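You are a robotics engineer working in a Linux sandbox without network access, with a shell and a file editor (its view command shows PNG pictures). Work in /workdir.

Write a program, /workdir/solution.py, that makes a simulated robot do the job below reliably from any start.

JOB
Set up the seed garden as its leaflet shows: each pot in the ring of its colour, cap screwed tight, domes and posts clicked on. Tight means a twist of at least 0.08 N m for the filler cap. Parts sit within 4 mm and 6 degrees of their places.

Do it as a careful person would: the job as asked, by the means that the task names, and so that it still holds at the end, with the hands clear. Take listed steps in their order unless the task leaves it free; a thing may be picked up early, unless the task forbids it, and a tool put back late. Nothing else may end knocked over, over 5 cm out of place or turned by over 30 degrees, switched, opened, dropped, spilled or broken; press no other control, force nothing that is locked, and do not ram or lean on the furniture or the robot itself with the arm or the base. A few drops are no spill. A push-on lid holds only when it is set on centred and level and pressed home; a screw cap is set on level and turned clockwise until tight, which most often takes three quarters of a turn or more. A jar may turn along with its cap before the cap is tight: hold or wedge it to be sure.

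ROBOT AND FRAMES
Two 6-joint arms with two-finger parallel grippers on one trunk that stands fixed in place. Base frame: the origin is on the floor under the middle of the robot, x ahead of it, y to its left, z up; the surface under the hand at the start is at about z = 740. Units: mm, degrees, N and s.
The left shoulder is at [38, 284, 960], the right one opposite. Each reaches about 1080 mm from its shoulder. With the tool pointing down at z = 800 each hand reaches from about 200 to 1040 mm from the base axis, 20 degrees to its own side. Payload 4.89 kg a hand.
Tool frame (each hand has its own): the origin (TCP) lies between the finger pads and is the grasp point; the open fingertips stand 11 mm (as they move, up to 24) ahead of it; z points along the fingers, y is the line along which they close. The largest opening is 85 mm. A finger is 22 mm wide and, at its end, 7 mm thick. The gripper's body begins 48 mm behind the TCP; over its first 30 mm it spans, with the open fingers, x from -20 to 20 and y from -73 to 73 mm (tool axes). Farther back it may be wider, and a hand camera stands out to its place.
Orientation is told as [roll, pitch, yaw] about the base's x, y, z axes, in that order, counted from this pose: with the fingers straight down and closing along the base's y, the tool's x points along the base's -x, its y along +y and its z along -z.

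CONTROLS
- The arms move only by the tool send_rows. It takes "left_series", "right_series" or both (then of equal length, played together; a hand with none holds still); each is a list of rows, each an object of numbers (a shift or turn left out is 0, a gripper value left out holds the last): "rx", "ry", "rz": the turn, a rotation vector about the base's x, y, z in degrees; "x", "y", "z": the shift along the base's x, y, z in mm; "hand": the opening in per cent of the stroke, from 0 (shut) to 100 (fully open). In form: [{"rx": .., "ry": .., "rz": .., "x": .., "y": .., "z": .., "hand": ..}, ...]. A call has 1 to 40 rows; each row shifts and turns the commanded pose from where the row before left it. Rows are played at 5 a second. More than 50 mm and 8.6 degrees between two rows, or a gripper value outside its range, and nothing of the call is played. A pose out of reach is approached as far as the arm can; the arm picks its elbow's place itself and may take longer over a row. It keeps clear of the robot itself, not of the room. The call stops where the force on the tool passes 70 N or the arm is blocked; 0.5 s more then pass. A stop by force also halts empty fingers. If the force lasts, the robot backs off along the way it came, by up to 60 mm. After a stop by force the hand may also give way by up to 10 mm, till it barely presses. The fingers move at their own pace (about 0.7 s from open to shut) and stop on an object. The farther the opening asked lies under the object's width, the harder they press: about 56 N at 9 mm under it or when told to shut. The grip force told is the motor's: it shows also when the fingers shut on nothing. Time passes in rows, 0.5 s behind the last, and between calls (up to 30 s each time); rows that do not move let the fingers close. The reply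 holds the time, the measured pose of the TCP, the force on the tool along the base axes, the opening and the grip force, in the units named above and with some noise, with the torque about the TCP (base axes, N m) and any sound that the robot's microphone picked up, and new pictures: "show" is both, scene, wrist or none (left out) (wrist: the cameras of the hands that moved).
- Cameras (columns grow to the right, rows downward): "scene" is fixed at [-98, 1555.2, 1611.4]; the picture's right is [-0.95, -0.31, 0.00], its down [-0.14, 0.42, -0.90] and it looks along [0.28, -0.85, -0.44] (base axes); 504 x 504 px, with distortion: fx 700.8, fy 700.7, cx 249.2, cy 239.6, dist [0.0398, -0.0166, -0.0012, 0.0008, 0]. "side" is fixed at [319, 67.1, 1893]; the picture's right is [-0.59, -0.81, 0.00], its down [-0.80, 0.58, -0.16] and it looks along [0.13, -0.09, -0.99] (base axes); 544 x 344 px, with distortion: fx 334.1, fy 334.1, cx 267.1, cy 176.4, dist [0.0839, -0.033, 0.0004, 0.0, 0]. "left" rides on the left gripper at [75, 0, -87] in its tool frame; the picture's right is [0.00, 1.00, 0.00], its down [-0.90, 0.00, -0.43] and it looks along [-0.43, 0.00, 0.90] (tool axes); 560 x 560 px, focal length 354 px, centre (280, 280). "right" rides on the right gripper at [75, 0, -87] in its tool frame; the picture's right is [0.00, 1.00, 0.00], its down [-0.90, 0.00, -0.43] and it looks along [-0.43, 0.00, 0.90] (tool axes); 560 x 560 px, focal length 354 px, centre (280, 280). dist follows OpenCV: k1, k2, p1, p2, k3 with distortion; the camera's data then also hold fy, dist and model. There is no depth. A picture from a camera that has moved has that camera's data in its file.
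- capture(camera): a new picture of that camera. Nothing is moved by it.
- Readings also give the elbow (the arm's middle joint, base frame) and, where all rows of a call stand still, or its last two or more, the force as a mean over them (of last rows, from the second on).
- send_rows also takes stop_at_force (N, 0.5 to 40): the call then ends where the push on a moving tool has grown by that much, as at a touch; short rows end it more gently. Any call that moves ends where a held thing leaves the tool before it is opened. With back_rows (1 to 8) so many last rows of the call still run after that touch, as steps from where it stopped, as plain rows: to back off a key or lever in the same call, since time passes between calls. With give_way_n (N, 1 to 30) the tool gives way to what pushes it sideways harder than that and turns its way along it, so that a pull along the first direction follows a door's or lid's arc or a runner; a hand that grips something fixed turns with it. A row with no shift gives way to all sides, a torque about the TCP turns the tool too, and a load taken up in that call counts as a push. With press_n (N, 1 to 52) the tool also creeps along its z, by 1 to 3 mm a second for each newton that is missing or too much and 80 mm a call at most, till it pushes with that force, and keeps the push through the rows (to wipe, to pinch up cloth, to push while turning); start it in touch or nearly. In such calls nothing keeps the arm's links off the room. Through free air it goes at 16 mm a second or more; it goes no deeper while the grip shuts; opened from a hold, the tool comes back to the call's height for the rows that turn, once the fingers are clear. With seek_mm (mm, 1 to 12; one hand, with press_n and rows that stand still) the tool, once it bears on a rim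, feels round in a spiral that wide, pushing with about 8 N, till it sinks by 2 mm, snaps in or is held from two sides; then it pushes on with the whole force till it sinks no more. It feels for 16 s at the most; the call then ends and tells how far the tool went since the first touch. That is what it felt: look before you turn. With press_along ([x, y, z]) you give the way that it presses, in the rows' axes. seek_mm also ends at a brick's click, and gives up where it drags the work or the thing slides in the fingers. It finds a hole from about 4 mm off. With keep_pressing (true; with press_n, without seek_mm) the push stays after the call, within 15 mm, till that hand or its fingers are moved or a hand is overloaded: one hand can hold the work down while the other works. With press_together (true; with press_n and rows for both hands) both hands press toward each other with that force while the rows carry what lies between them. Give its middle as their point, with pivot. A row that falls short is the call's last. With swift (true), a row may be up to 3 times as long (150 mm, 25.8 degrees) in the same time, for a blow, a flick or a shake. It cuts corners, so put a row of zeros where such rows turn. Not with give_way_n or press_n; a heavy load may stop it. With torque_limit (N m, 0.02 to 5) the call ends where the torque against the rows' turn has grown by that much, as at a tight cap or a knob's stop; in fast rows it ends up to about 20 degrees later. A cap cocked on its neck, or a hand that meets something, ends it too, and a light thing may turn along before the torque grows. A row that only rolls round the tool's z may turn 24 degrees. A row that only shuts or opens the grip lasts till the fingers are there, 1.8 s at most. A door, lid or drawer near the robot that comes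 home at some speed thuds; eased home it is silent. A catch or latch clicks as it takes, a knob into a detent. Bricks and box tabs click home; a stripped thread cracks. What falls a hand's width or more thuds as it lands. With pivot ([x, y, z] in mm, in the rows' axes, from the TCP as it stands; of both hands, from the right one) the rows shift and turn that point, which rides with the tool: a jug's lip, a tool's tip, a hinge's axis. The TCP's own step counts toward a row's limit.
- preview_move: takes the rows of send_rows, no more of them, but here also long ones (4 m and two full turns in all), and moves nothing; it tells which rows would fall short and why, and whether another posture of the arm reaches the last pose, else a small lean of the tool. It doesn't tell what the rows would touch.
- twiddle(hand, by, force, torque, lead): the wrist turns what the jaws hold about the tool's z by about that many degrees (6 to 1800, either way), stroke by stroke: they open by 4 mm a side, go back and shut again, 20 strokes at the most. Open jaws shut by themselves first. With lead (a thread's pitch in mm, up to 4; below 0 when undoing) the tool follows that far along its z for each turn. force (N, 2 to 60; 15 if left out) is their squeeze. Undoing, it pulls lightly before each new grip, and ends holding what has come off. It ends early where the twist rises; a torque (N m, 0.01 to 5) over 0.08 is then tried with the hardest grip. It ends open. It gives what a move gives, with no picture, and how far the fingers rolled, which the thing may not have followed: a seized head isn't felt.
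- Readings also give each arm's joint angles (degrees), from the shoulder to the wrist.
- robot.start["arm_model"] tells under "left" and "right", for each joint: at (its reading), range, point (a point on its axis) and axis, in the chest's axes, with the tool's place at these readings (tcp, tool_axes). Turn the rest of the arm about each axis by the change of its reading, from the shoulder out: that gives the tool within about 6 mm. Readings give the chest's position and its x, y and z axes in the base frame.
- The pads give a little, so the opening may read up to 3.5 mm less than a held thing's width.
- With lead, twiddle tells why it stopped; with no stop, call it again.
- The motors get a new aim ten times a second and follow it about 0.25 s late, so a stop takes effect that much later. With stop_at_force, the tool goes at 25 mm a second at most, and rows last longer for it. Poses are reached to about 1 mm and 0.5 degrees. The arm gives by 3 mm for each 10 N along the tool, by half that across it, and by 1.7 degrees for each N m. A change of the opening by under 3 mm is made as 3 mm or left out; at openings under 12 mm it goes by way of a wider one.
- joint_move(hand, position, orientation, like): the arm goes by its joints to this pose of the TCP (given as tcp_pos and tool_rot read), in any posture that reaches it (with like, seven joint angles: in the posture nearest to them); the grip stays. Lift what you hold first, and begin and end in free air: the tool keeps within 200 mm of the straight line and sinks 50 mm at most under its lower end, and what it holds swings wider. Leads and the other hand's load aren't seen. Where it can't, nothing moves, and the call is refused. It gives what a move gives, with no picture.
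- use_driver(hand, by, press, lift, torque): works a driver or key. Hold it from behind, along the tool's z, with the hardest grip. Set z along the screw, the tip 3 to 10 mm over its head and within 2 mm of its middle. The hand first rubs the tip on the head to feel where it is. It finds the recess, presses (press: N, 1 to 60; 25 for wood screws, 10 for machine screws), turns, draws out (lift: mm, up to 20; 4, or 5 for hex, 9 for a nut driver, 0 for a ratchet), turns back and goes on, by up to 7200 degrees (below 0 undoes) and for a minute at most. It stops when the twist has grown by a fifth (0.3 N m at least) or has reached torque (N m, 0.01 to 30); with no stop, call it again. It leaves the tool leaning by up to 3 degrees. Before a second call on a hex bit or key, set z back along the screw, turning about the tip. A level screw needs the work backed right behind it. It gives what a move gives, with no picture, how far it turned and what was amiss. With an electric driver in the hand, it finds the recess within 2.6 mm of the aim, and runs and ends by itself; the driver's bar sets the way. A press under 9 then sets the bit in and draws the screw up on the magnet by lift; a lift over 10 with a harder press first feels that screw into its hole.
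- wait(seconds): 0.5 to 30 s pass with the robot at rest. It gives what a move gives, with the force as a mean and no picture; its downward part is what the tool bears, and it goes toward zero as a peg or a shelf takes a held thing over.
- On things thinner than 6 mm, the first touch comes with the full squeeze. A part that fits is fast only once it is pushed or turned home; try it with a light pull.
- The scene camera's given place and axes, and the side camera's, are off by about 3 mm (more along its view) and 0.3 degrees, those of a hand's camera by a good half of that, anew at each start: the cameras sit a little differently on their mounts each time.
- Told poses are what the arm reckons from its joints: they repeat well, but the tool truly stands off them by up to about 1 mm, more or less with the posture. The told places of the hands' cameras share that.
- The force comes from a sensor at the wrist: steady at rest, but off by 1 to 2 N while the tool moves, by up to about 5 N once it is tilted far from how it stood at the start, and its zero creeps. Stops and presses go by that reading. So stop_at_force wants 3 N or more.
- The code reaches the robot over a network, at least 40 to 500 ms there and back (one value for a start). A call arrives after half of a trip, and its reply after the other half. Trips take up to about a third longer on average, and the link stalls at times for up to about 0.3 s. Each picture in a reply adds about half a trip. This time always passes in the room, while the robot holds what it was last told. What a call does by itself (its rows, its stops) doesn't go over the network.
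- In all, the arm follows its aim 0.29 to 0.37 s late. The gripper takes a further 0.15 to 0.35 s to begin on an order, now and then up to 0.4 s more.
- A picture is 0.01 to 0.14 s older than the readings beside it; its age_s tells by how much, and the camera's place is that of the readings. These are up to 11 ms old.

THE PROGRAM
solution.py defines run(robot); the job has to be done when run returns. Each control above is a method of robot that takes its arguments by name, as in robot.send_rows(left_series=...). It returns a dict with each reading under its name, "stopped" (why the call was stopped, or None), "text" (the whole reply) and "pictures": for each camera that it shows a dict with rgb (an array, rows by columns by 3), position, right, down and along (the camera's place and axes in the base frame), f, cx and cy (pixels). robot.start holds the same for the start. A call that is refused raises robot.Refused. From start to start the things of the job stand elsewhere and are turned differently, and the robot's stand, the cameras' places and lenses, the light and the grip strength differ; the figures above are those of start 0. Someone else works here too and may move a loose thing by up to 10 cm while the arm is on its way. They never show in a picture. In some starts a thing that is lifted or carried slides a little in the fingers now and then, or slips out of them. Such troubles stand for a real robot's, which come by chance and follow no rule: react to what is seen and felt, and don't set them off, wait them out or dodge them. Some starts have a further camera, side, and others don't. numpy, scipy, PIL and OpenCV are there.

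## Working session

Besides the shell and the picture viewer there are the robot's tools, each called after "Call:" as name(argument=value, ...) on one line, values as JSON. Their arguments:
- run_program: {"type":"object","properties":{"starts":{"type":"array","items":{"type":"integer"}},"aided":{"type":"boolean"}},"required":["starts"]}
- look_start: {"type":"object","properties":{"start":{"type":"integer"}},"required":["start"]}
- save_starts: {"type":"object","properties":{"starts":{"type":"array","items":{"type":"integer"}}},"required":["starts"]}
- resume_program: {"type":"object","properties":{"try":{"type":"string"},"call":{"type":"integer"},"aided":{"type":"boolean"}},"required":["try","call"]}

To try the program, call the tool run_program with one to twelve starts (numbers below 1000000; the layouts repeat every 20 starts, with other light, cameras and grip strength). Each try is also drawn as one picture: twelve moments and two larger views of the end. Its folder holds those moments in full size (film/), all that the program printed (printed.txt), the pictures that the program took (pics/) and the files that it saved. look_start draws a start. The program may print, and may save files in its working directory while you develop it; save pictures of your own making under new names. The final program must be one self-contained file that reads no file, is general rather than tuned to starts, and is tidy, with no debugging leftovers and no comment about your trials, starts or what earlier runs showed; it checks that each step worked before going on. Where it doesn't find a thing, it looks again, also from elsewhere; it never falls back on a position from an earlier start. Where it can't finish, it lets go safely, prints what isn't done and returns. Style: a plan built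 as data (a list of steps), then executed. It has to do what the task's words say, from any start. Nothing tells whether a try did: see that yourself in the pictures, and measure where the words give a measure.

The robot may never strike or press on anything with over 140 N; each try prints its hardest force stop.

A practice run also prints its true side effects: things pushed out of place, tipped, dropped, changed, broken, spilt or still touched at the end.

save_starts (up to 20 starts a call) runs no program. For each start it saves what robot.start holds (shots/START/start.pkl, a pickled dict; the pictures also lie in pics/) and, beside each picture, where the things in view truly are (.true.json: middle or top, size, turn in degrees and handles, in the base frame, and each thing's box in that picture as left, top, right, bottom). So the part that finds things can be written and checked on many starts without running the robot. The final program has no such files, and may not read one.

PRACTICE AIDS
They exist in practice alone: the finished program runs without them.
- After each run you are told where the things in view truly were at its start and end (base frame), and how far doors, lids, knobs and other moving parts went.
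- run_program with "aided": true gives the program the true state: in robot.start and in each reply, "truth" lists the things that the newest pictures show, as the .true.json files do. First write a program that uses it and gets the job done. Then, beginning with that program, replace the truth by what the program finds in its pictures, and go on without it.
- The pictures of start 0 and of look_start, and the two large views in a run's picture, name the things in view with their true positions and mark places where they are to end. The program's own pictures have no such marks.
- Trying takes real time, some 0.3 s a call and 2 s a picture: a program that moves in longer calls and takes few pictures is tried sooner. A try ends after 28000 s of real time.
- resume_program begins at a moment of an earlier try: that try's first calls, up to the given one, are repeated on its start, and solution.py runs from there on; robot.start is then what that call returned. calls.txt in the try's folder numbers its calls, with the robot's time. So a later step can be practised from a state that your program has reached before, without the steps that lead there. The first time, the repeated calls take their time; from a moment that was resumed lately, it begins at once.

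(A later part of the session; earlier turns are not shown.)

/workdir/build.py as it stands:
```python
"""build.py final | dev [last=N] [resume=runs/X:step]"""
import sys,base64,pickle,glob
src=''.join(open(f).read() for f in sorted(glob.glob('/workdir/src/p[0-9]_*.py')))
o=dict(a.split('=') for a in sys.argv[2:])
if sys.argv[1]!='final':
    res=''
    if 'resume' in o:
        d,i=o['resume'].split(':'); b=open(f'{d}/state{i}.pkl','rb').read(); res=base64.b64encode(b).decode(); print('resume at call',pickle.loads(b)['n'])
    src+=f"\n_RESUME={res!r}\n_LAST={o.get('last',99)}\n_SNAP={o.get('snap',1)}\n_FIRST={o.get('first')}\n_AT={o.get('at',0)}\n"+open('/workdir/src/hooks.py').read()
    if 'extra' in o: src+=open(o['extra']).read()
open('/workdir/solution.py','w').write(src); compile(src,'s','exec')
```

```bash
cd /workdir && sed -n 401,735p src/p1_vision.py
```

```text
        local = carry(inverse(self.pose), points)
        return self.focal * local[..., :2] / np.maximum(local[..., 2:], 1.0) + self.middle

    def project_edges(self, points, tangents, outs):
        """The pixels of edge points, and the edges' outward normals in the picture."""
        pixels = self.project(points)
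        normals = unit(self.project(points + 0.05 * tangents) - pixels)[..., ::-1] * [1, -1]
        outward = np.sum(normals * (self.project(points + 0.05 * outs) - pixels), axis=-1, keepdims=True)
        return pixels, np.where(outward < 0, -normals, normals)

    @cached_property
    def free(self):
        """One where the picture shows the room, zero on its border and round the gripper."""
        mask = np.zeros(self.rgb.shape[:2], np.uint8)
        mask[2:-2, 2:-2] = 1
        for box in gripper(self.opening):
            if isinstance(box, Box):
                corners = [(x, y, z) for x in box.x for y in box.y for z in box.z]
                hull = cv2.convexHull(self.project(carry(self.rig.tool(self.reading), corners)).astype(np.int32))
                cv2.fillConvexPoly(mask, hull, 0)
        return cv2.erode(mask, np.ones((9, 9), np.uint8)).astype(np.float32)

    def map(self, cue, blur=0.0):
        """How much each pixel is of a colour; for the other cues its brightness, or all its channels."""
        if (cue, blur) not in self.maps:
            if blur:
                image = cv2.GaussianBlur(self.map(cue), (0, 0), blur).reshape(self.map(cue).shape)
            elif cue not in COLOURS:
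                image = self.rgb if cue == "any" else self.rgb.mean(axis=2, keepdims=True)
            else:
                hue, saturation, value = cv2.split(cv2.cvtColor(self.rgb, cv2.COLOR_RGB2HSV))
                middle, tolerance, drift, s_low, s_high, v_low, v_high = COLOURS[cue]
                glare = np.clip((value - 0.82) / 0.15, 0, 1)    # it shifts hues and washes them out
                middle, tolerance, s_low = middle + drift * glare, tolerance + 10 * glare, s_low * (1 - 0.4 * glare)
                margins = [(tolerance - np.abs((hue - middle + 180) % 360 - 180)) / 4,
                           (saturation - s_low) / (0.3 * s_low), (s_high - saturation) / 0.1,
                           (value - v_low) / 0.06, (v_high - value) / 0.1]
                image = np.clip(0.5 + np.min(margins, axis=0), 0, 1).astype(np.float32)
            self.maps[cue, blur] = image
        return self.maps[cue, blur]

    def agreement(self, pixels, normals, cues, reach, blur=0.0):
        """How well the two sides of each edge point bear out its cue, from -1 to 1.

        The edge points run along the first axis."""
        result = np.zeros(pixels.shape[:-1])
        for cue in set(cues):
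            chosen = cues == cue
            inside, outside = (read(self.map(cue, blur), pixels[chosen] + side * reach * normals[chosen])
                               for side in (-1, 1))
            step = inside - outside
            if cue not in COLOURS:
                step = {"light": step, "dark": -step, "any": np.abs(step)}[cue].max(axis=-1)
                step = step / np.minimum(0.02 + 0.08 * (inside + outside).mean(axis=-1), 0.12)
            result[chosen] = np.clip(step, -1, 1)
        return result

    def find_edges(self, pixels, normals, cues, reach):
        """For each edge point the offset along its normal to the likeliest edge, and that edge's quality."""
        offsets = np.arange(-reach - 1, reach + 1.01, 0.5)
        line = pixels[:, None] + offsets[:, None] * normals[:, None]
        sideways = normals[:, None, ::-1] * [1, -1]
        profile = sum(read(self.rgb, line + step * sideways) for step in (-1, 0, 1)) / 3
        slope = np.linalg.norm(profile[:, 2:] - profile[:, :-2], axis=2)
        before, here, after = slope[:, :-2], slope[:, 1:-1], slope[:, 2:]
        offsets, line = offsets[2:-2], line[:, 2:-2]
        quality = np.clip(2 * self.agreement(line, np.broadcast_to(normals[:, None], line.shape), cues, 2.0), 0, 1)
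        quality *= np.clip(here / 0.02 - 0.5, 0, 1) * ((here >= before) & (here > after))
        best = np.argmax(quality * np.sqrt(here) * np.exp(-(offsets / reach) ** 2), axis=1)
        pick = np.arange(len(best)), best
        fine = 0.25 * (before - after)[pick] / np.minimum((before - 2 * here + after)[pick], -1e-6)
        inside, outside = (np.clip((read(self.rgb, line[pick] + side * normals).min(axis=1) - 0.93) / 0.06, 0, 1)
                           for side in (-3, 3))   # overexposed white spreads over its edge
        return offsets[best] + np.clip(fine, -0.25, 0.25) + 0.55 * (outside - inside), quality[pick]


# ---------------------------------------------------------------------------- finding and measuring

def visible_outline(shape, pose, view, others):
    """The edge points, in the base frame, that neither the thing itself nor anything else hides."""
    eye = origin(view.pose)
    points, tangents, outs, cues = shape.outline(carry(inverse(pose), eye))
    points, tangents, outs = carry(pose, points), tangents @ pose[:3, :3].T, outs @ pose[:3, :3].T
    steps = np.r_[2.5:100:2.5, 100:length(eye - origin(pose)):5]
    rays = points[:, None] + steps[:, None] * unit(eye - points)[:, None]
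    seen = read(view.free, view.project(points)) > 0.99
    seen &= Thing(shape, pose).gap(rays).min(axis=1) > -0.6
    for other in others:
        if length((origin(other.pose) - origin(pose))[:2]) < shape.radius + other.shape.radius + 160:
            seen[seen] &= other.gap(rays[seen]).min(axis=1, initial=1) > -0.3
    return points[seen], tangents[seen], outs[seen], cues[seen]


def rate(shape, pose, views, others=()):
    """The share of the visible outline that the pictures bear out.

    Little outline earns little, and so does a thing of the wrong colour."""
    found, coloured = [], []
    for view in views:
        points, tangents, outs, cues = visible_outline(shape, pose, view, others)
        crown = view.project(carry(pose, shape.crown))
        showing = read(view.free, crown)
        if shape.tint and showing @ read(view.map(shape.tint), crown) < 0.45 * showing.sum():
            return 0.0
        pixels, normals = view.project_edges(points, tangents, outs)
        offsets, quality = view.find_edges(pixels, normals, cues, 2.5)
        found.extend(quality * np.exp(-(offsets / 1.3) ** 4))
        for colour in COLOURS.keys() & set(cues):
            coloured.extend(read(view.map(colour), (pixels - 2 * normals)[cues == colour]))
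    share = sum(found) / max(len(found), 20 if shape.round else 70)
    return float(min(share, 0.25 + np.mean(coloured)) if len(coloured) > 10 else share)


def match(shape, pose, view, others, reach):
    """The visible edge points, their normals in the picture, and the offsets and qualities of the edges found."""
    points, tangents, outs, cues = visible_outline(shape, pose, view, others)
    pixels, normals = view.project_edges(points, tangents, outs)
    return points, normals, *view.find_edges(pixels, normals, cues, reach)


def robust_step(rows, misses, weights, prior, reach):
    """The step in some unknowns that best explains the misses, heedless of outliers.

    The unknowns are counted in their own likely sizes, and stand at prior now."""
    step = np.zeros(len(prior))
    for tolerance in np.geomspace(reach, max(reach / 5, 0.45), 6):
        weight = weights / (1 + ((misses - rows @ step) / tolerance) ** 2) ** 1.5
        stiffness = rows.T @ (weight[:, None] * rows) + np.eye(len(prior))
        step = np.linalg.solve(stiffness, rows.T @ (weight * misses) - prior)
    return step


def fit(shape, pose, views, slack, others=(), frame=None, reaches=(5, 4, 3, 2, 2)):
    """Moves a shape from its guessed pose onto the edges in the pictures.

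    slack: how far it may shift and turn along and about the axes of frame (by default the base's
    axes at the shape's origin)."""
    frame = shift(*origin(pose)) if frame is None else frame
    guess, change = pose, np.zeros(6)
    for reach in reaches:
        evidence = []
        for view in views:
            points, normals, offsets, quality = match(shape, pose, view, others, reach)
            local = carry(inverse(view.pose), points)
            push = np.c_[normals, -np.sum(normals * local[:, :2], axis=1) / local[:, 2]] * view.focal / local[:, 2:]
            push = push @ view.pose[:3, :3].T @ frame[:3, :3]
            twist = np.radians(np.cross(carry(inverse(frame), points), push))
            evidence.append((np.c_[push, twist] * slack, offsets, quality))
        change += robust_step(*map(np.concatenate, zip(*evidence)), change, reach)
        pose = frame @ shift(*(change * slack)[:3]) @ turn(*(change * slack)[3:]) @ inverse(frame) @ guess
    return Thing(shape, pose, rate(shape, pose, views, others))


def fit_rig(shape, pose, views, others):
    """Fits the camera's mount and the arm's skew to pictures of a level thing from several sides.

    Gives the thing's pose, and its score in the picture that bears it out least."""
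    rig, mount, skew = views[0].rig, views[0].rig.mount, views[0].rig.skew
    slack = np.r_[8, 8, 8, 3, 3, 3, 3, 0.3, 0.3, 0.3, 0.5, 0.5, np.full(3 * len(views), 0.4)]

    def assume(change):
        """Sets the rig accordingly; gives the thing's pose for each picture, as the readings err a little."""
        place, spin, offset, tilt, lean, errors = np.split(change * slack, [3, 4, 7, 10, 12])
        rig.mount, rig.skew = mount @ shift(*offset) @ turn(*tilt), turn(*lean) @ skew
        return [shift(*place + error) @ pose @ turn(z=spin[0]) for error in errors.reshape(-1, 3)]

    def across(change):
        """Where the matched points come to lie in the pictures, measured along their normals."""
        return np.concatenate([np.sum(view.project(carry(seen, own)) * normal, axis=1)
                               for view, seen, own, normal in zip(views, assume(change), owns, normals)])

    change = np.zeros(len(slack))
    for reach in (10, 8, 6, 4, 3, 2, 2):
        poses = assume(change)
        points, normals, offsets, quality = zip(*(match(shape, seen, view, others, reach)
                                                  for seen, view in zip(poses, views)))
        owns = [carry(inverse(seen), matched) for seen, matched in zip(poses, points)]
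        rows = np.array([across(change + nudge) - across(change) for nudge in 0.01 * np.eye(len(slack))]).T / 0.01
        change += robust_step(rows, np.concatenate(offsets), np.concatenate(quality), change, reach)
    poses = assume(change)
    score = min(rate(shape, seen, [view], others) for seen, view in zip(poses, views))
    return Thing(shape, np.mean(poses, axis=0), score)


def rough_scores(shape, pose, shifts, view, step):
    """How well the picture suits the shape at pose plus each of the shifts, to within step."""
    eye = origin(view.pose)
    points, tangents, outs, cues = shape.outline(carry(inverse(pose), eye))
    if not shape.round:
        points, tangents, outs, cues = points[::3], tangents[::3], outs[::3], cues[::3]
    axes, points = pose[:3, :3].T, carry(pose, points)
    _, normals = view.project_edges(points, tangents @ axes, outs @ axes)
    pixels = view.project(points[:, None] + shifts)
    reach = max(1.5, round(0.7 * step * view.focal / length(eye - origin(pose))))
    agreement = view.agreement(pixels, np.broadcast_to(normals[:, None], pixels.shape), cues, reach, reach / 2)
    weights = np.where(cues == "any", 0.6, 1.0)
    return weights @ (np.maximum(agreement, -0.3) * read(view.free, pixels)) / weights.sum()


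def square(half, step):
    ticks = np.arange(-half, half + 1e-6, step)
    return np.stack([*np.meshgrid(ticks, ticks), np.zeros((len(ticks),) * 2)], axis=-1).reshape(-1, 3)


LEVEL_SLACK = (8, 8, 0.7, 0, 0, 4)


def stands_clear(shape, pose, others, margin):
    core = carry(pose, np.linspace([0, 0, 6], [0, 0, shape.height - 6], 9))
    return all(other.gap(core).min() > margin for other in others if other.shape is not RACK)


def distinct(shape, seeds, others, most):
    """The best poses among (score, pose) pairs that differ from each other and lie in no other thing."""
    chosen = []
    for _, pose in sorted(seeds, key=lambda seed: -seed[0]):
        differs = (length(origin(pose) - origin(other)) > 12 or length(turn_between(pose, other)) > 20
                   for other in chosen)
        if len(chosen) < most and stands_clear(shape, pose, others, 0) and all(differs):
            chosen.append(pose)
    return chosen


def search(shape, view, centre, half, others, turns=(0,)):
    """Upright things of this shape that stand at centre's height and within half of it, the best first."""
    step, tile = (2.5, 20) if shape.round else (9, 72)
    shifts, seeds, found = square(tile, step), [], []
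    colours = [cue for cue in [shape.tint] + [edge.cue for edge in shape.edges] if cue in COLOURS]
    for place in centre + square(2 * tile * np.ceil((half - tile) / (2 * tile)), 2 * tile):
        around = view.project(place + square(tile + shape.radius, step) + [0, 0, 0.9 * shape.height])
        showing = read(view.free, around) * (read(view.map(colours[0], 2), around) if colours else 1)
        for angle in turns if showing.max() > 0.3 else ():
            pose = shift(*place) @ turn(z=angle)
            scores = rough_scores(shape, pose, shifts, view, step)
            seeds.append((scores.max(), shift(*shifts[scores.argmax()]) @ pose))
    for pose in distinct(shape, seeds, others, 8):
        if len(turns) > 1:
            pose = sharpen(shape, [pose @ turn(z=angle) for angle in range(-4, 5)], square(step, 3), [view])
        found.append(fit(shape, pose, [view], LEVEL_SLACK, others, reaches=(4, 3, 2, 2)))
    return sorted(found, key=lambda thing: -thing.score)


def sharpen(shape, poses, shifts, views):
    """The one of these poses, with the one of these shifts, that suits the pictures best."""
    scores = np.array([sum(rough_scores(shape, pose, shifts, view, 3) for view in views) for pose in poses])
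    pose, best = np.unravel_index(scores.argmax(), scores.shape)
    return shift(*shifts[best]) @ poses[pose]


class Sweep:
    """Scores a shape quickly with its middle at each of many places, on a coarse grid laid over one picture."""
    CELL, CELLS, WAYS = 3, 300, 16

    def __init__(self, view, places):
        self.view, self.tiles, self.responses = view, [], {}
        cells = np.clip(self.cell(view.project(places)), 30, self.CELLS - 30) @ [1, self.CELLS]
        tiles = (places - places.min(axis=0)) // [95, 95, 50] @ [1, 10, 100]
        for chosen in (np.flatnonzero(tiles == tile) for tile in set(tiles)):
            self.tiles.append((chosen, places[chosen].mean(axis=0), *np.unique(cells[chosen], return_inverse=True)))

    def cell(self, pixels):
        return np.rint((pixels - self.view.middle) / self.CELL + self.CELLS / 2).astype(int)

    def response(self, cue):
        """How well each cell suits an edge of that cue, for each way that the edge may face."""
        if cue not in self.responses:
            pixels = self.view.middle + self.CELL * (np.indices((self.CELLS,) * 2).T - self.CELLS / 2)
            angles = np.linspace(0, 2 * np.pi, self.WAYS, endpoint=False)
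            self.responses[cue] = np.ravel([
                self.view.agreement(pixels, np.broadcast_to(normal, pixels.shape), np.repeat(cue, self.CELLS), 3, 1.5)
                .clip(-0.3) * read(self.view.free, pixels) for normal in np.c_[np.cos(angles), np.sin(angles)]
            ]).astype(np.float32) * (0.6 if cue == "any" else 1)
        return self.responses[cue]

    def scores(self, shape, attitude):
        result = np.zeros(sum(len(chosen) for chosen, *_ in self.tiles))
        for chosen, middle, cells, back in self.tiles:
            pose = shift(*middle) @ attitude
            points, tangents, outs, cues = shape.outline(carry(inverse(pose), origin(self.view.pose)))
            pixels, normals = self.view.project_edges(carry(pose, points), *[tangents, outs] @ pose[:3, :3].T)
            ways = np.rint(np.arctan2(*normals.T[::-1]) * self.WAYS / (2 * np.pi)).astype(int) % self.WAYS
            offsets = np.c_[np.rint((pixels - self.view.project(middle)) / self.CELL).astype(int), ways]
            offsets = offsets @ self.CELLS ** np.arange(3)
            total = sum(self.response(cue).take(offsets[cues == cue, None] + cells, mode="clip").sum(axis=0)
                        for cue in set(cues))
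            result[chosen] = total[back] / np.where(cues == "any", 0.6, 1).sum()
        return result


def pin_down(shape, pose, views, others, lean):
    """Fits a round shape from a rough pose, whose tilt may be off by lean; one picture in three may fail it."""
    middle, shifts = shift(z=shape.height / 2), np.array(list(product(range(-4, 5, 2), repeat=3)))
    leans, swing = ((-lean, 0, lean), 4) if lean else ((0,), 0)
    poses = [pose @ middle @ turn(*way) @ inverse(middle) for way in product(leans, leans)]
    pose = sharpen(shape, poses, shifts, views)
    pose = fit(shape, pose, views, (4, 4, 4, swing, swing, swing), others, pose @ middle, (4, 3, 2, 2)).pose
    score = np.average(sorted(rate(shape, pose, [view], others) for view in views), weights=(1, 3, 2))
    if shape.mouth:
        score += 0.6 * max(rate(replace(shape, edges=shape.mouth, tint=None), pose, views, others) - 0.08, 0)
    return Thing(shape, pose, score - 0.015 * swing)


def locate(shape, views, centre, half, level, others):
    """Round things of this shape in any attitude, with their middles near centre, from three pictures.

    The best come first; lying on the mat, whose height is level, speaks for a find."""
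    heights = np.arange(max(centre[2] - half, level - 6), min(centre[2] + half, level + 92 + shape.height / 2), 6)
    places = np.array([np.r_[centre[:2], z] + square(half, 4) for z in heights])
    if shape.tint:
        places = places[np.median([read(view.map(shape.tint, 5), view.project(places)) for view in views], 0) > 0.25]
    places = places.reshape(-1, 3)
    for other in others:
        if other.shape is not RACK:
            places = places[other.gap(places) > 3]
    if not len(places):
        return []
    sweeps, seeds, found = [Sweep(view, places) for view in views], [], []
    step = np.degrees(16 / max(shape.height, 2 * shape.radius))
    for tilt in np.linspace(0, 180, round(180 / max(step, 11)) + 1):
        for angle in np.linspace(0, 360, int(360 * np.sin(np.radians(tilt)) / step) + 1, endpoint=False):
            attitude = turn(z=angle) @ turn(y=tilt) @ turn(z=-angle) @ shift(z=-shape.height / 2)
            scores = np.array([sweep.scores(shape.toppled if tilt else shape, attitude) for sweep in sweeps])
            scores = scores.sum(axis=0) - 0.5 * scores.min(axis=0)
            scores[places[:, 2] + carry(attitude, shape.points)[:, 2].min() < level - 16] = 0
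            for _ in range(2 if tilt else 8):
                best = places[scores.argmax()]
                seeds.append((scores.max() + 0.2 * (not tilt), shift(*best) @ attitude))
                scores[np.abs(places - best).max(axis=1) < 25] = 0
    for pose in distinct(shape, seeds, others, 16):
        found.append(pin_down(shape.toppled, pose, views, others, step / 3))
        if tilt_of(found[-1].pose) < 12:
            upright = shift(*carry(found[-1].pose, [0, 0, shape.height / 2])) @ shift(z=-shape.height / 2)
            found[-1:] = [pin_down(look, upright, views, others, 0) for look in (shape, shape.toppled)]
    found = [thing for thing in found if stands_clear(shape, thing.pose, others, 2)]
    return sorted(found, key=lambda thing: -thing.score - 0.07 * (abs(thing.points[:, 2].min() - level) < 3))
```

```bash
cd /workdir && rm -rf src_040 && cp -r src src_040 && python3 build.py final && wc -l solution.py && python3 -c "import solution; print(len(solution.PLAN))" && grep -n "truth\|pickle\|open(" solution.py
```

```text
1611 solution.py
18
```

Call:
run_program(starts=[611,612,613,614,615,616,617,618,619,620,623,627], aided=false)

```text
start 611: the program ran to its end; ended at 949 s after 580 calls; force stops 0; side effects: none; picture: runs/040_start611/film.png
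truly, at the start (base frame, mm): garden tank middle [504.0, 79.0, 787.0], turned -90.0 degrees; level float middle [559.0, 307.0, 790.0], turned -90.0 degrees; grow deck middle [444.0, 424.0, 765.0], turned 0.0 degrees; green net pot middle [482.0, -156.0, 780.0], turned -90.0 degrees; seed sponge middle [330.0, -226.0, 783.0], turned -90.0 degrees; purple net pot middle [330.0, -156.0, 780.0], turned -90.0 degrees; seed sponge middle [406.0, -226.0, 783.0], turned -90.0 degrees; yellow net pot middle [558.0, -156.0, 780.0], turned -90.0 degrees; seed sponge middle [482.0, -226.0, 783.0], turned -90.0 degrees; orange net pot middle [406.0, -156.0, 780.0], turned -90.0 degrees; seed sponge middle [558.0, -226.0, 783.0], turned -90.0 degrees; lamp bar middle [354.0, 79.0, 757.0], turned -90.0 degrees; filler cap middle [339.0, 307.0, 758.0], turned -90.0 degrees; sprouting dome middle [330.0, -296.0, 765.0], turned -90.0 degrees; sprouting dome middle [406.0, -296.0, 765.0], turned -90.0 degrees; sprouting dome middle [482.0, -296.0, 765.0], turned -90.0 degrees
truly, at the end (base frame, mm): garden tank middle [508.0, 80.0, 787.0], turned -92.0 degrees; level float middle [544.0, 145.0, 812.0], turned -114.0 degrees; grow deck middle [507.0, 80.0, 833.0], turned -92.0 degrees; green net pot middle [492.0, 179.0, 817.0], turned -46.0 degrees; seed sponge middle [488.0, 47.0, 823.0], turned -92.0 degrees; purple net pot middle [489.0, 114.0, 817.0], turned -137.0 degrees; seed sponge middle [484.0, -18.0, 823.0], turned -92.0 degrees; yellow net pot middle [487.0, 48.0, 817.0], turned -142.0 degrees; seed sponge middle [490.0, 113.0, 823.0], turned -94.0 degrees; orange net pot middle [484.0, -18.0, 817.0], turned -92.0 degrees; seed sponge middle [491.0, 180.0, 823.0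], turned -90.0 degrees; lamp bar middle [489.0, 81.0, 927.0], turned -92.0 degrees; filler cap middle [539.0, 13.0, 837.0], turned 144.0 degrees; sprouting dome middle [484.0, -18.0, 857.0], turned -17.0 degrees; sprouting dome middle [489.0, 114.0, 857.0], turned 163.0 degrees; sprouting dome middle [492.0, 179.0, 857.0], turned -77.0 degrees
The seed garden is set up.

start 612: the program ran to its end; ended at 1088 s after 606 calls; force stops 0; side effects: sowing dome2 is still touched; pressed on hall table with the arm or base; picture: runs/040_start612/film.png
truly, at the start (base frame, mm): garden tank middle [726.0, 69.0, 787.0], turned -92.0 degrees; level float middle [788.0, 295.0, 790.0], turned -92.0 degrees; grow deck middle [676.0, 415.0, 765.0], turned -2.0 degrees; green net pot middle [697.0, -165.0, 780.0], turned -92.0 degrees; seed sponge middle [543.0, -231.0, 783.0], turned -92.0 degrees; purple net pot middle [545.0, -161.0, 780.0], turned -92.0 degrees; seed sponge middle [619.0, -233.0, 783.0], turned -92.0 degrees; yellow net pot middle [773.0, -168.0, 780.0], turned -92.0 degrees; seed sponge middle [695.0, -235.0, 783.0], turned -92.0 degrees; orange net pot middle [621.0, -163.0, 780.0], turned -92.0 degrees; seed sponge middle [771.0, -238.0, 783.0], turned -92.0 degrees; lamp bar middle [576.0, 73.0, 757.0], turned -92.0 degrees; filler cap middle [568.0, 302.0, 758.0], turned -92.0 degrees; sprouting dome middle [541.0, -301.0, 765.0], turned -92.0 degrees; sprouting dome middle [617.0, -303.0, 765.0], turned -92.0 degrees; sprouting dome middle [693.0, -305.0, 765.0], turned -92.0 degrees
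truly, at the end (base frame, mm): garden tank middle [726.0, 69.0, 787.0], turned -92.0 degrees; level float middle [763.0, 134.0, 812.0], turned -138.0 degrees; grow deck middle [727.0, 69.0, 833.0], turned -91.0 degrees; green net pot middle [709.0, 169.0, 817.0], turned -48.0 degrees; seed sponge middle [708.0, 104.0, 823.0], turned -92.0 degrees; purple net pot middle [708.0, 104.0, 817.0], turned -3.0 degrees; seed sponge middle [706.0, 39.0, 823.0], turned -94.0 degrees; yellow net pot middle [707.0, 38.0, 817.0], turned 42.0 degrees; seed sponge middle [704.0, -28.0, 823.0], turned -94.0 degrees; orange net pot middle [705.0, -29.0, 817.0], turned -93.0 degrees; seed sponge middle [708.0, 170.0, 823.0], turned -94.0 degrees; lamp bar middle [576.0, 73.0, 757.0], turned -92.0 degrees; filler cap middle [759.0, 2.0, 837.0], turned 141.0 degrees; sprouting dome middle [705.0, -29.0, 857.0], turned -123.0 degrees; sprouting dome middle [707.0, 38.0, 857.0], turned -153.0 degrees; sprouting dome middle [673.0, -307.0, 882.0], turned 141.0 degrees
ight arm fell short of its goal
Taking it up again: the right arm fell short of its goal
Taking it up again: the right arm fell short of its goal
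Taking it up again: the right arm fell short of its goal
Taking it up again: the right arm fell short of its goal
Taking it up again: the right arm fell short of its goal
Taking it up again: the right arm fell short of its goal
Taking it up again: the right arm fell short of its goal
Taking it up again: the right arm fell short of its goal
Taking it up again: the right arm was stopped in row 29 (right hand): the arm was blocked (forearm on something outside); the commanded pose is now the measured one
Taking it up again: the right arm was stopped in row 3 (right hand): the arm was blocked (forearm on something outside); the commanded pose is now the measured one
Taking it up again: the right arm was stopped in row 3 (right hand): the arm was blocked (forearm on something outside); the commanded pose is now the measured one
Taking it up again: the right arm was stopped in row 3 (right hand): the arm was blocked (forearm on something outside); the commanded pose is now the measured one
Taking it up again: the right arm was stopped in row 2 (right hand): the arm was blocked (forearm on something outside); the commanded pose is now the measured one
Taking it up again: the right arm was stopped in row 2 (right hand): the arm was blocked (forearm on something outside); the commanded pose is now the measured one
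Taking it up again: the right arm was stopped in row 2 (right hand): the arm was blocked (forearm on something outside); the commanded pose is now the measured one
Taking it up again: the right arm was stopped in row 2 (right hand): the arm was blocked (forearm on something outside); the commanded pose is now the measured one
Taking it up again: the right arm was stopped in row 2 (right hand): the arm was blocked (forearm on something outside); the commanded pose is now the measured one
Taking it up again: the right arm was stopped in row 2 (right hand): the arm was blocked (forearm on something outside); the commanded pose is now the measured one
Taking it up again: the right arm was stopped in row 2 (right hand): the arm was blocked (forearm on something outside); the commanded pose is now the measured one
Taking it up again: the right arm was stopped in row 2 (right hand): the arm was blocked (forearm on something outside); the commanded pose is now the measured one
Not done: dome 4, post 1, post 2, lamp bar

start 613: the program ran to its end; ended at 1167 s after 661 calls; force stops 1, the hardest at 70 N; side effects: none; picture: runs/040_start613/film.png
truly, at the start (base frame, mm): garden tank middle [516.0, 2.0, 787.0], turned -89.0 degrees; level float middle [569.0, 231.0, 790.0], turned -89.0 degrees; grow deck middle [452.0, 347.0, 765.0], turned 1.0 degrees; green net pot middle [497.0, -233.0, 780.0], turned -89.0 degrees; seed sponge middle [346.0, -305.0, 783.0], turned -89.0 degrees; purple net pot middle [345.0, -235.0, 780.0], turned -89.0 degrees; seed sponge middle [422.0, -304.0, 783.0], turned -89.0 degrees; yellow net pot middle [573.0, -232.0, 780.0], turned -89.0 degrees; seed sponge middle [498.0, -303.0, 783.0], turned -89.0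 degrees; orange net pot middle [421.0, -234.0, 780.0], turned -89.0 degrees; seed sponge middle [574.0, -302.0, 783.0], turned -89.0 degrees; lamp bar middle [366.0, 1.0, 757.0], turned -89.0 degrees; filler cap middle [349.0, 228.0, 758.0], turned -89.0 degrees; sprouting dome middle [346.0, -375.0, 765.0], turned -89.0 degrees; sprouting dome middle [422.0, -374.0, 765.0], turned -89.0 degrees; sprouting dome middle [498.0, -373.0, 765.0], turned -89.0 degrees
truly, at the end (base frame, mm): garden tank middle [521.0, 0.0, 787.0], turned -86.0 degrees; level float middle [551.0, 68.0, 812.0], turned -49.0 degrees; grow deck middle [521.0, 0.0, 833.0], turned -87.0 degrees; green net pot middle [496.0, 98.0, 817.0], turned -71.0 degrees; seed sponge middle [503.0, -33.0, 823.0], turned -90.0 degrees; purple net pot middle [501.0, 32.0, 817.0], turned -118.0 degrees; seed sponge middle [506.0, -99.0, 823.0], turned -86.0 degrees; yellow net pot middle [504.0, -33.0, 817.0], turned -161.0 degrees; seed sponge middle [501.0, 33.0, 823.0], turned -87.0 degrees; orange net pot middle [507.0, -99.0, 817.0], turned -86.0 degrees; seed sponge middle [497.0, 98.0, 823.0], turned -73.0 degrees; lamp bar middle [501.0, -2.0, 927.0], turned -86.0 degrees; filler cap middle [559.0, -64.0, 837.0], turned 49.0 degrees; sprouting dome middle [507.0, -99.0, 857.0], turned 171.0 degrees; sprouting dome middle [496.0, 98.0, 857.0], turned -101.0 degrees; sprouting dome middle [504.0, -33.0, 857.0], turned -87.0 degrees
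Taking it up again: the cap is not surely tight
The seed garden is set up.

start 614: the program ran to its end; ended at 1198 s after 597 calls; force stops 0; side effects: none; picture: runs/040_start614/film.png
truly, at the start (base frame, mm): garden tank middle [533.0, 29.0, 787.0], turned -89.0 degrees; level float middle [585.0, 257.0, 790.0], turned -89.0 degrees; grow deck middle [469.0, 373.0, 765.0], turned 1.0 degrees; green net pot middle [513.0, -207.0, 780.0], turned -89.0 degrees; seed sponge middle [362.0, -278.0, 783.0], turned -89.0 degrees; purple net pot middle [361.0, -208.0, 780.0], turned -89.0 degrees; seed sponge middle [438.0, -277.0, 783.0], turned -89.0 degrees; yellow net pot middle [589.0, -206.0, 780.0], turned -89.0 degrees; seed sponge middle [514.0, -277.0, 783.0], turned -89.0 degrees; orange net pot middle [437.0, -207.0, 780.0], turned -89.0 degrees; seed sponge middle [590.0, -276.0, 783.0], turned -89.0 degrees; lamp bar middle [383.0, 27.0, 757.0], turned -89.0 degrees; filler cap middle [365.0, 255.0, 758.0], turned -89.0 degrees; sprouting dome middle [363.0, -348.0, 765.0], turned -89.0 degrees; sprouting dome middle [439.0, -347.0, 765.0], turned -89.0 degrees; sprouting dome middle [515.0, -347.0, 765.0], turned -89.0 degrees
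truly, at the end (base frame, mm): garden tank middle [533.0, 28.0, 787.0], turned -89.0 degrees; level float middle [567.0, 95.0, 812.0], turned -44.0 degrees; grow deck middle [534.0, 28.0, 833.0], turned -89.0 degrees; green net pot middle [514.0, 127.0, 817.0], turned -104.0 degrees; seed sponge middle [513.0, 127.0, 823.0], turned -87.0 degrees; purple net pot middle [515.0, 60.0, 817.0], turned -136.0 degrees; seed sponge middle [515.0, -6.0, 823.0], turned -88.0 degrees; yellow net pot middle [516.0, -6.0, 817.0], turned -104.0 degrees; seed sponge middle [517.0, -71.0, 823.0], turned -88.0 degrees; orange net pot middle [517.0, -72.0, 817.0], turned -75.0 degrees; seed sponge middle [514.0, 61.0, 823.0], turned -81.0 degrees; lamp bar middle [513.0, 28.0, 927.0], turned -90.0 degrees; filler cap middle [569.0, -38.0, 837.0], turned 56.0 degrees; sprouting dome middle [515.0, 60.0, 857.0], turned -29.0 degrees; sprouting dome middle [514.0, 127.0, 857.0], turned -13.0 degrees; sprouting dome middle [517.0, -72.0, 857.0], turned -85.0 degrees
Taking it up again: the purple pot slipped out of the fingers
The seed garden is set up.

start 615: the program ran to its end; ended at 1064 s after 623 calls; force stops 0; side effects: none; picture: runs/040_start615/film.png
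truly, at the start (base frame, mm): garden tank middle [511.0, 42.0, 787.0], turned -86.0 degrees; level float middle [549.0, 274.0, 790.0], turned -86.0 degrees; grow deck middle [426.0, 382.0, 765.0], turned 4.0 degrees; green net pot middle [506.0, -194.0, 780.0], turned -86.0 degrees; seed sponge middle [360.0, -275.0, 783.0], turned -86.0 degrees; purple net pot middle [355.0, -205.0, 780.0], turned -86.0 degrees; seed sponge middle [436.0, -269.0, 783.0], turned -86.0 degrees; yellow net pot middle [582.0, -188.0, 780.0], turned -86.0 degrees; seed sponge middle [512.0, -263.0, 783.0], turned -86.0 degrees; orange net pot middle [431.0, -199.0, 780.0], turned -86.0 degrees; seed sponge middle [587.0, -258.0, 783.0], turned -86.0 degrees; lamp bar middle [361.0, 31.0, 757.0], turned -86.0 degrees; filler cap middle [330.0, 258.0, 758.0], turned -86.0 degrees; sprouting dome middle [365.0, -344.0, 765.0], turned -86.0 degrees; sprouting dome middle [441.0, -339.0, 765.0], turned -86.0 degrees; sprouting dome middle [517.0, -333.0, 765.0], turned -86.0 degrees
truly, at the end (base frame, mm): garden tank middle [511.0, 41.0, 787.0], turned -85.0 degrees; level float middle [541.0, 110.0, 823.0], turned -45.0 degrees; grow deck middle [512.0, 41.0, 833.0], turned -85.0 degrees; green net pot middle [485.0, 139.0, 817.0], turned -142.0 degrees; seed sponge middle [491.0, 73.0, 823.0], turned -80.0 degrees; purple net pot middle [490.0, 73.0, 817.0], turned -126.0 degrees; seed sponge middle [501.0, -58.0, 823.0], turned -79.0 degrees; yellow net pot middle [496.0, 7.0, 817.0], turned -126.0 degrees; seed sponge middle [486.0, 139.0, 823.0], turned -83.0 degrees; orange net pot middle [502.0, -58.0, 817.0], turned -80.0 degrees; seed sponge middle [495.0, 7.0, 823.0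], turned -75.0 degrees; lamp bar middle [491.0, 39.0, 927.0], turned -85.0 degrees; filler cap middle [552.0, -22.0, 837.0], turned 64.0 degrees; sprouting dome middle [502.0, -58.0, 857.0], turned -141.0 degrees; sprouting dome middle [485.0, 139.0, 857.0], turned -67.0 degrees; sprouting dome middle [490.0, 73.0, 857.0], turned -45.0 degrees
Taking it up again: the fingers did not close on the dome 3
Taking it up again: the dome 3 has been moved
The seed garden is set up.

start 616: the program ran to its end; ended at 1036 s after 704 calls; force stops 0; side effects: none; picture: runs/040_start616/film.png
truly, at the start (base frame, mm): garden tank middle [471.0, 49.0, 787.0], turned -91.0 degrees; level float middle [531.0, 276.0, 790.0], turned -91.0 degrees; grow deck middle [419.0, 396.0, 765.0], turned -1.0 degrees; green net pot middle [443.0, -185.0, 780.0], turned -91.0 degrees; seed sponge middle [290.0, -251.0, 783.0], turned -91.0 degrees; purple net pot middle [291.0, -181.0, 780.0], turned -91.0 degrees; seed sponge middle [366.0, -253.0, 783.0], turned -91.0 degrees; yellow net pot middle [519.0, -187.0, 780.0], turned -91.0 degrees; seed sponge middle [442.0, -255.0, 783.0], turned -91.0 degrees; orange net pot middle [367.0, -183.0, 780.0], turned -91.0 degrees; seed sponge middle [518.0, -257.0, 783.0], turned -91.0 degrees; lamp bar middle [321.0, 53.0, 757.0], turned -91.0 degrees; filler cap middle [311.0, 281.0, 758.0], turned -91.0 degrees; sprouting dome middle [288.0, -321.0, 765.0], turned -91.0 degrees; sprouting dome middle [364.0, -323.0, 765.0], turned -91.0 degrees; sprouting dome middle [440.0, -325.0, 765.0], turned -91.0 degrees
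truly, at the end (base frame, mm): garden tank middle [472.0, 49.0, 787.0], turned -91.0 degrees; level float middle [508.0, 115.0, 812.0], turned -48.0 degrees; grow deck middle [473.0, 48.0, 833.0], turned -91.0 degrees; green net pot middle [456.0, 148.0, 817.0], turned -128.0 degrees; seed sponge middle [456.0, 149.0, 823.0], turned -94.0 degrees; purple net pot middle [454.0, 82.0, 817.0], turned 178.0 degrees; seed sponge middle [451.0, -49.0, 823.0], turned -93.0 degrees; yellow net pot middle [453.0, 15.0, 817.0], turned 67.0 degrees; seed sponge middle [453.0, 16.0, 823.0], turned -94.0 degrees; orange net pot middle [450.0, -50.0, 817.0], turned -93.0 degrees; seed sponge middle [454.0, 83.0, 823.0], turned -94.0 degrees; lamp bar middle [451.0, 50.0, 927.0], turned -91.0 degrees; filler cap middle [505.0, -19.0, 837.0], turned 143.0 degrees; sprouting dome middle [450.0, -50.0, 857.0], turned 177.0 degrees; sprouting dome middle [453.0, 15.0, 857.0], turned -153.0 degrees; sprouting dome middle [454.0, 82.0, 857.0], turned -92.0 degrees
Taking it up again: the lamp bar does not sit in its place
The seed garden is set up.

start 617: the program ran to its end; ended at 1099 s after 635 calls; force stops 0; side effects: none; picture: runs/040_start617/film.png
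truly, at the start (base frame, mm): garden tank middle [488.0, 19.0, 787.0], turned -92.0 degrees; level float middle [550.0, 246.0, 790.0], turned -92.0 degrees; grow deck middle [438.0, 366.0, 765.0], turned -2.0 degrees; green net pot middle [460.0, -215.0, 780.0], turned -92.0 degrees; seed sponge middle [306.0, -281.0, 783.0], turned -92.0 degrees; purple net pot middle [308.0, -211.0, 780.0], turned -92.0 degrees; seed sponge middle [382.0, -283.0, 783.0], turned -92.0 degrees; yellow net pot middle [536.0, -217.0, 780.0], turned -92.0 degrees; seed sponge middle [458.0, -285.0, 783.0], turned -92.0 degrees; orange net pot middle [384.0, -213.0, 780.0], turned -92.0 degrees; seed sponge middle [534.0, -287.0, 783.0], turned -92.0 degrees; lamp bar middle [338.0, 24.0, 757.0], turned -92.0 degrees; filler cap middle [330.0, 252.0, 758.0], turned -92.0 degrees; sprouting dome middle [304.0, -351.0, 765.0], turned -92.0 degrees; sprouting dome middle [380.0, -353.0, 765.0], turned -92.0 degrees; sprouting dome middle [456.0, -355.0, 765.0], turned -92.0 degrees
truly, at the end (base frame, mm): garden tank middle [489.0, 19.0, 787.0], turned -92.0 degrees; level float middle [525.0, 84.0, 812.0], turned -138.0 degrees; grow deck middle [488.0, 19.0, 833.0], turned -92.0 degrees; green net pot middle [471.0, 119.0, 817.0], turned -48.0 degrees; seed sponge middle [471.0, 119.0, 823.0], turned -94.0 degrees; purple net pot middle [469.0, 52.0, 817.0], turned -138.0 degrees; seed sponge middle [469.0, -14.0, 823.0], turned -105.0 degrees; yellow net pot middle [468.0, -14.0, 817.0], turned 42.0 degrees; seed sponge middle [466.0, -79.0, 823.0], turned -93.0 degrees; orange net pot middle [466.0, -80.0, 817.0], turned -93.0 degrees; seed sponge middle [468.0, 53.0, 823.0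], turned -94.0 degrees; lamp bar middle [469.0, 20.0, 927.0], turned -92.0 degrees; filler cap middle [520.0, -48.0, 837.0], turned 143.0 degrees; sprouting dome middle [466.0, -80.0, 857.0], turned -123.0 degrees; sprouting dome middle [468.0, -14.0, 857.0], turned -153.0 degrees; sprouting dome middle [471.0, 119.0, 857.0], turned -153.0 degrees
The seed garden is set up.

start 618: the program ran to its end; ended at 1038 s after 591 calls; force stops 0; side effects: none; picture: runs/040_start618/film.png
truly, at the start (base frame, mm): garden tank middle [526.0, 137.0, 787.0], turned -90.0 degrees; level float middle [580.0, 365.0, 790.0], turned -90.0 degrees; grow deck middle [464.0, 482.0, 765.0], turned 0.0 degrees; green net pot middle [506.0, -98.0, 780.0], turned -90.0 degrees; seed sponge middle [354.0, -169.0, 783.0], turned -90.0 degrees; purple net pot middle [354.0, -99.0, 780.0], turned -90.0 degrees; seed sponge middle [430.0, -168.0, 783.0], turned -90.0 degrees; yellow net pot middle [582.0, -98.0, 780.0], turned -90.0 degrees; seed sponge middle [506.0, -168.0, 783.0], turned -90.0 degrees; orange net pot middle [430.0, -98.0, 780.0], turned -90.0 degrees; seed sponge middle [582.0, -168.0, 783.0], turned -90.0 degrees; lamp bar middle [376.0, 136.0, 757.0], turned -90.0 degrees; filler cap middle [360.0, 364.0, 758.0], turned -90.0 degrees; sprouting dome middle [354.0, -239.0, 765.0], turned -90.0 degrees; sprouting dome middle [430.0, -238.0, 765.0], turned -90.0 degrees; sprouting dome middle [506.0, -238.0, 765.0], turned -90.0 degrees
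truly, at the end (base frame, mm): garden tank middle [528.0, 136.0, 787.0], turned -88.0 degrees; level float middle [559.0, 204.0, 812.0], turned -117.0 degrees; grow deck middle [528.0, 135.0, 833.0], turned -88.0 degrees; green net pot middle [504.0, 233.0, 817.0], turned -72.0 degrees; seed sponge middle [507.0, 167.0, 823.0], turned -87.0 degrees; purple net pot middle [508.0, 167.0, 817.0], turned -161.0 degrees; seed sponge middle [509.0, 100.0, 823.0], turned -92.0 degrees; yellow net pot middle [509.0, 101.0, 817.0], turned -162.0 degrees; seed sponge middle [513.0, 34.0, 823.0], turned -82.0 degrees; orange net pot middle [514.0, 35.0, 817.0], turned -71.0 degrees; seed sponge middle [503.0, 233.0, 823.0], turned -88.0 degrees; lamp bar middle [508.0, 135.0, 927.0], turned -87.0 degrees; filler cap middle [564.0, 70.0, 837.0], turned 57.0 degrees; sprouting dome middle [514.0, 35.0, 857.0], turned -27.0 degrees; sprouting dome middle [508.0, 167.0, 857.0], turned -72.0 degrees; sprouting dome middle [509.0, 101.0, 857.0], turned -87.0 degrees
The seed garden is set up.

start 619: the program ran to its end; ended at 1082 s after 620 calls; force stops 0; side effects: none; picture: runs/040_start619/film.png
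truly, at the start (base frame, mm): garden tank middle [480.0, 127.0, 787.0], turned -91.0 degrees; level float middle [541.0, 353.0, 790.0], turned -91.0 degrees; grow deck middle [428.0, 473.0, 765.0], turned -1.0 degrees; green net pot middle [453.0, -108.0, 780.0], turned -91.0 degrees; seed sponge middle [300.0, -174.0, 783.0], turned -91.0 degrees; purple net pot middle [301.0, -105.0, 780.0], turned -91.0 degrees; seed sponge middle [376.0, -176.0, 783.0], turned -91.0 degrees; yellow net pot middle [529.0, -110.0, 780.0], turned -91.0 degrees; seed sponge middle [452.0, -178.0, 783.0], turned -91.0 degrees; orange net pot middle [377.0, -106.0, 780.0], turned -91.0 degrees; seed sponge middle [528.0, -180.0, 783.0], turned -91.0 degrees; lamp bar middle [331.0, 130.0, 757.0], turned -91.0 degrees; filler cap middle [321.0, 358.0, 758.0], turned -91.0 degrees; sprouting dome middle [298.0, -244.0, 765.0], turned -91.0 degrees; sprouting dome middle [374.0, -246.0, 765.0], turned -91.0 degrees; sprouting dome middle [450.0, -248.0, 765.0], turned -91.0 degrees
truly, at the end (base frame, mm): garden tank middle [481.0, 127.0, 787.0], turned -91.0 degrees; level float middle [517.0, 192.0, 812.0], turned -47.0 degrees; grow deck middle [481.0, 127.0, 833.0], turned -91.0 degrees; green net pot middle [464.0, 226.0, 817.0], turned -47.0 degrees; seed sponge middle [463.0, 227.0, 823.0], turned -92.0 degrees; purple net pot middle [463.0, 161.0, 817.0], turned -139.0 degrees; seed sponge middle [460.0, 29.0, 823.0], turned -97.0 degrees; yellow net pot middle [462.0, 95.0, 817.0], turned -137.0 degrees; seed sponge middle [462.0, 96.0, 823.0], turned -92.0 degrees; orange net pot middle [461.0, 29.0, 817.0], turned -94.0 degrees; seed sponge middle [462.0, 162.0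, 823.0], turned -95.0 degrees; lamp bar middle [461.0, 127.0, 927.0], turned -91.0 degrees; filler cap middle [515.0, 61.0, 837.0], turned 98.0 degrees; sprouting dome middle [461.0, 29.0, 857.0], turned -62.0 degrees; sprouting dome middle [464.0, 226.0, 857.0], turned -17.0 degrees; sprouting dome middle [462.0, 95.0, 857.0], turned 28.0 degrees
The seed garden is set up.

start 620: the program ran to its end; ended at 1053 s after 588 calls; force stops 1, the hardest at 70 N; side effects: none; picture: runs/040_start620/film.png
truly, at the start (base frame, mm): garden tank middle [525.0, 91.0, 787.0], turned -90.0 degrees; level float middle [581.0, 319.0, 790.0], turned -90.0 degrees; grow deck middle [466.0, 437.0, 765.0], turned 0.0 degrees; green net pot middle [502.0, -144.0, 780.0], turned -90.0 degrees; seed sponge middle [349.0, -213.0, 783.0], turned -90.0 degrees; purple net pot middle [350.0, -143.0, 780.0], turned -90.0 degrees; seed sponge middle [425.0, -213.0, 783.0], turned -90.0 degrees; yellow net pot middle [578.0, -144.0, 780.0], turned -90.0 degrees; seed sponge middle [501.0, -214.0, 783.0], turned -90.0 degrees; orange net pot middle [426.0, -143.0, 780.0], turned -90.0 degrees; seed sponge middle [577.0, -214.0, 783.0], turned -90.0 degrees; lamp bar middle [375.0, 92.0, 757.0], turned -90.0 degrees; filler cap middle [361.0, 320.0, 758.0], turned -90.0 degrees; sprouting dome middle [349.0, -283.0, 765.0], turned -90.0 degrees; sprouting dome middle [425.0, -283.0, 765.0], turned -90.0 degrees; sprouting dome middle [501.0, -284.0, 765.0], turned -90.0 degrees
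truly, at the end (base frame, mm): garden tank middle [528.0, 90.0, 787.0], turned -90.0 degrees; level float middle [561.0, 156.0, 812.0], turned -140.0 degrees; grow deck middle [528.0, 91.0, 833.0], turned -89.0 degrees; green net pot middle [506.0, 191.0, 817.0], turned -74.0 degrees; seed sponge middle [506.0, 191.0, 823.0], turned -91.0 degrees; purple net pot middle [508.0, 124.0, 817.0], turned -135.0 degrees; seed sponge middle [508.0, -6.0, 823.0], turned -89.0 degrees; yellow net pot middle [508.0, 58.0, 817.0], turned -134.0 degrees; seed sponge middle [508.0, 58.0, 823.0], turned -93.0 degrees; orange net pot middle [509.0, -7.0, 817.0], turned -90.0 degrees; seed sponge middle [507.0, 124.0, 823.0], turned -89.0 degrees; lamp bar middle [508.0, 90.0, 927.0], turned -90.0 degrees; filler cap middle [563.0, 25.0, 837.0], turned 53.0 degrees; sprouting dome middle [509.0, -7.0, 857.0], turned -90.0 degrees; sprouting dome middle [508.0, 124.0, 857.0], turned -75.0 degrees; sprouting dome middle [506.0, 191.0, 857.0], turned -104.0 degrees
The seed garden is set up.

start 623: the program ran to its end; ended at 947 s after 518 calls; force stops 0; side effects: none; picture: runs/040_start623/film.png
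truly, at the start (base frame, mm): garden tank middle [520.0, 144.0, 787.0], turned -87.0 degrees; level float middle [564.0, 374.0, 790.0], turned -87.0 degrees; grow deck middle [444.0, 486.0, 765.0], turned 3.0 degrees; green net pot middle [508.0, -92.0, 780.0], turned -87.0 degrees; seed sponge middle [359.0, -168.0, 783.0], turned -87.0 degrees; purple net pot middle [356.0, -99.0, 780.0], turned -87.0 degrees; seed sponge middle [435.0, -165.0, 783.0], turned -87.0 degrees; yellow net pot middle [584.0, -88.0, 780.0], turned -87.0 degrees; seed sponge middle [511.0, -162.0, 783.0], turned -87.0 degrees; orange net pot middle [432.0, -95.0, 780.0], turned -87.0 degrees; seed sponge middle [587.0, -158.0, 783.0], turned -87.0 degrees; lamp bar middle [370.0, 137.0, 757.0], turned -87.0 degrees; filler cap middle [345.0, 364.0, 758.0], turned -87.0 degrees; sprouting dome middle [363.0, -238.0, 765.0], turned -87.0 degrees; sprouting dome middle [438.0, -235.0, 765.0], turned -87.0 degrees; sprouting dome middle [514.0, -232.0, 765.0], turned -87.0 degrees
truly, at the end (base frame, mm): garden tank middle [520.0, 144.0, 787.0], turned -87.0 degrees; level float middle [564.0, 374.0, 790.0], turned -87.0 degrees; grow deck middle [444.0, 486.0, 765.0], turned 3.0 degrees; green net pot middle [508.0, -92.0, 780.0], turned -87.0 degrees; seed sponge middle [359.0, -168.0, 783.0], turned -87.0 degrees; purple net pot middle [356.0, -99.0, 780.0], turned -87.0 degrees; seed sponge middle [435.0, -165.0, 783.0], turned -87.0 degrees; yellow net pot middle [584.0, -88.0, 780.0], turned -87.0 degrees; seed sponge middle [511.0, -162.0, 783.0], turned -87.0 degrees; orange net pot middle [432.0, -95.0, 780.0], turned -87.0 degrees; seed sponge middle [587.0, -158.0,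 783.0], turned -87.0 degrees; lamp bar middle [370.0, 137.0, 757.0], turned -87.0 degrees; filler cap middle [345.0, 364.0, 758.0], turned -87.0 degrees; sprouting dome middle [363.0, -238.0, 765.0], turned -87.0 degrees; sprouting dome middle [438.0, -235.0, 765.0], turned -87.0 degrees; sprouting dome middle [514.0, -232.0, 765.0], turned -87.0 degrees
Taking it up again: nowhere to be seen: dome 1, dome 2, dome 3, dome 4, yellow pot
Taking it up again: nowhere to be seen: dome 1, dome 2, dome 3, dome 4, yellow pot
Taking it up again: nowhere to be seen: dome 1, dome 2, dome 3, dome 4
Taking it up again: nowhere to be seen: dome 1, dome 2, dome 3, dome 4
Taking it up again: nowhere to be seen: dome 1, dome 2, dome 3, dome 4
Taking it up again: nowhere to be seen: dome 1, dome 2, dome 3, dome 4
Taking it up again: nowhere to be seen: dome 1, dome 2, dome 3, dome 4
Taking it up again: nowhere to be seen: dome 1, dome 2, dome 3, dome 4, yellow pot
Taking it up again: nowhere to be seen: dome 1, dome 2, dome 3, dome 4
Taking it up again: nowhere to be seen: dome 1, dome 2, dome 3, dome 4
Taking it up again: nowhere to be seen: dome 1, dome 2, dome 3, dome 4, yellow pot
Taking it up again: nowhere to be seen: dome 1, dome 2, dome 3, dome 4
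Not done: float, deck, cap, orange pot, yellow pot, purple pot, green pot, sponge 1, sponge 2, sponge 3, sponge 4, dome 1, dome 2, dome 3, dome 4, post 1, post 2, lamp bar

start 627: the program ran to its end; ended at 1051 s after 608 calls; force stops 0; side effects: none; picture: runs/040_start627/film.png
truly, at the start (base frame, mm): garden tank middle [507.0, 47.0, 787.0], turned -90.0 degrees; level float middle [562.0, 275.0, 790.0], turned -90.0 degrees; grow deck middle [447.0, 392.0, 765.0], turned 0.0 degrees; green net pot middle [486.0, -188.0, 780.0], turned -90.0 degrees; seed sponge middle [334.0, -258.0, 783.0], turned -90.0 degrees; purple net pot middle [334.0, -188.0, 780.0], turned -90.0 degrees; seed sponge middle [410.0, -258.0, 783.0], turned -90.0 degrees; yellow net pot middle [562.0, -188.0, 780.0], turned -90.0 degrees; seed sponge middle [486.0, -258.0, 783.0], turned -90.0 degrees; orange net pot middle [410.0, -188.0, 780.0], turned -90.0 degrees; seed sponge middle [562.0, -258.0, 783.0], turned -90.0 degrees; lamp bar middle [357.0, 47.0, 757.0], turned -90.0 degrees; filler cap middle [342.0, 275.0, 758.0], turned -90.0 degrees; sprouting dome middle [334.0, -328.0, 765.0], turned -90.0 degrees; sprouting dome middle [410.0, -328.0, 765.0], turned -90.0 degrees; sprouting dome middle [486.0, -328.0, 765.0], turned -90.0 degrees
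truly, at the end (base frame, mm): garden tank middle [508.0, 47.0, 787.0], turned -90.0 degrees; level float middle [542.0, 113.0, 812.0], turned -135.0 degrees; grow deck middle [508.0, 46.0, 833.0], turned -90.0 degrees; green net pot middle [489.0, 145.0, 817.0], turned -120.0 degrees; seed sponge middle [489.0, 146.0, 823.0], turned -90.0 degrees; purple net pot middle [490.0, 79.0, 817.0], turned -106.0 degrees; seed sponge middle [489.0, 79.0, 823.0], turned -91.0 degrees; yellow net pot middle [489.0, 13.0, 817.0], turned 16.0 degrees; seed sponge middle [488.0, -52.0, 823.0], turned -90.0 degrees; orange net pot middle [488.0, -53.0, 817.0], turned -89.0 degrees; seed sponge middle [488.0, 13.0, 823.0], turned -90.0 degrees; lamp bar middle [489.0, 47.0, 927.0], turned -90.0 degrees; filler cap middle [542.0, -20.0, 837.0], turned 145.0 degrees; sprouting dome middle [489.0, 13.0, 857.0], turned -105.0 degrees; sprouting dome middle [490.0, 79.0, 857.0], turned -30.0 degrees; sprouting dome middle [489.0, 145.0, 857.0], turned -30.0 degrees
Taking it up again: the lamp bar has been moved
Taking it up again: the lamp bar had to be brought into the open first
The seed garden is set up.
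```

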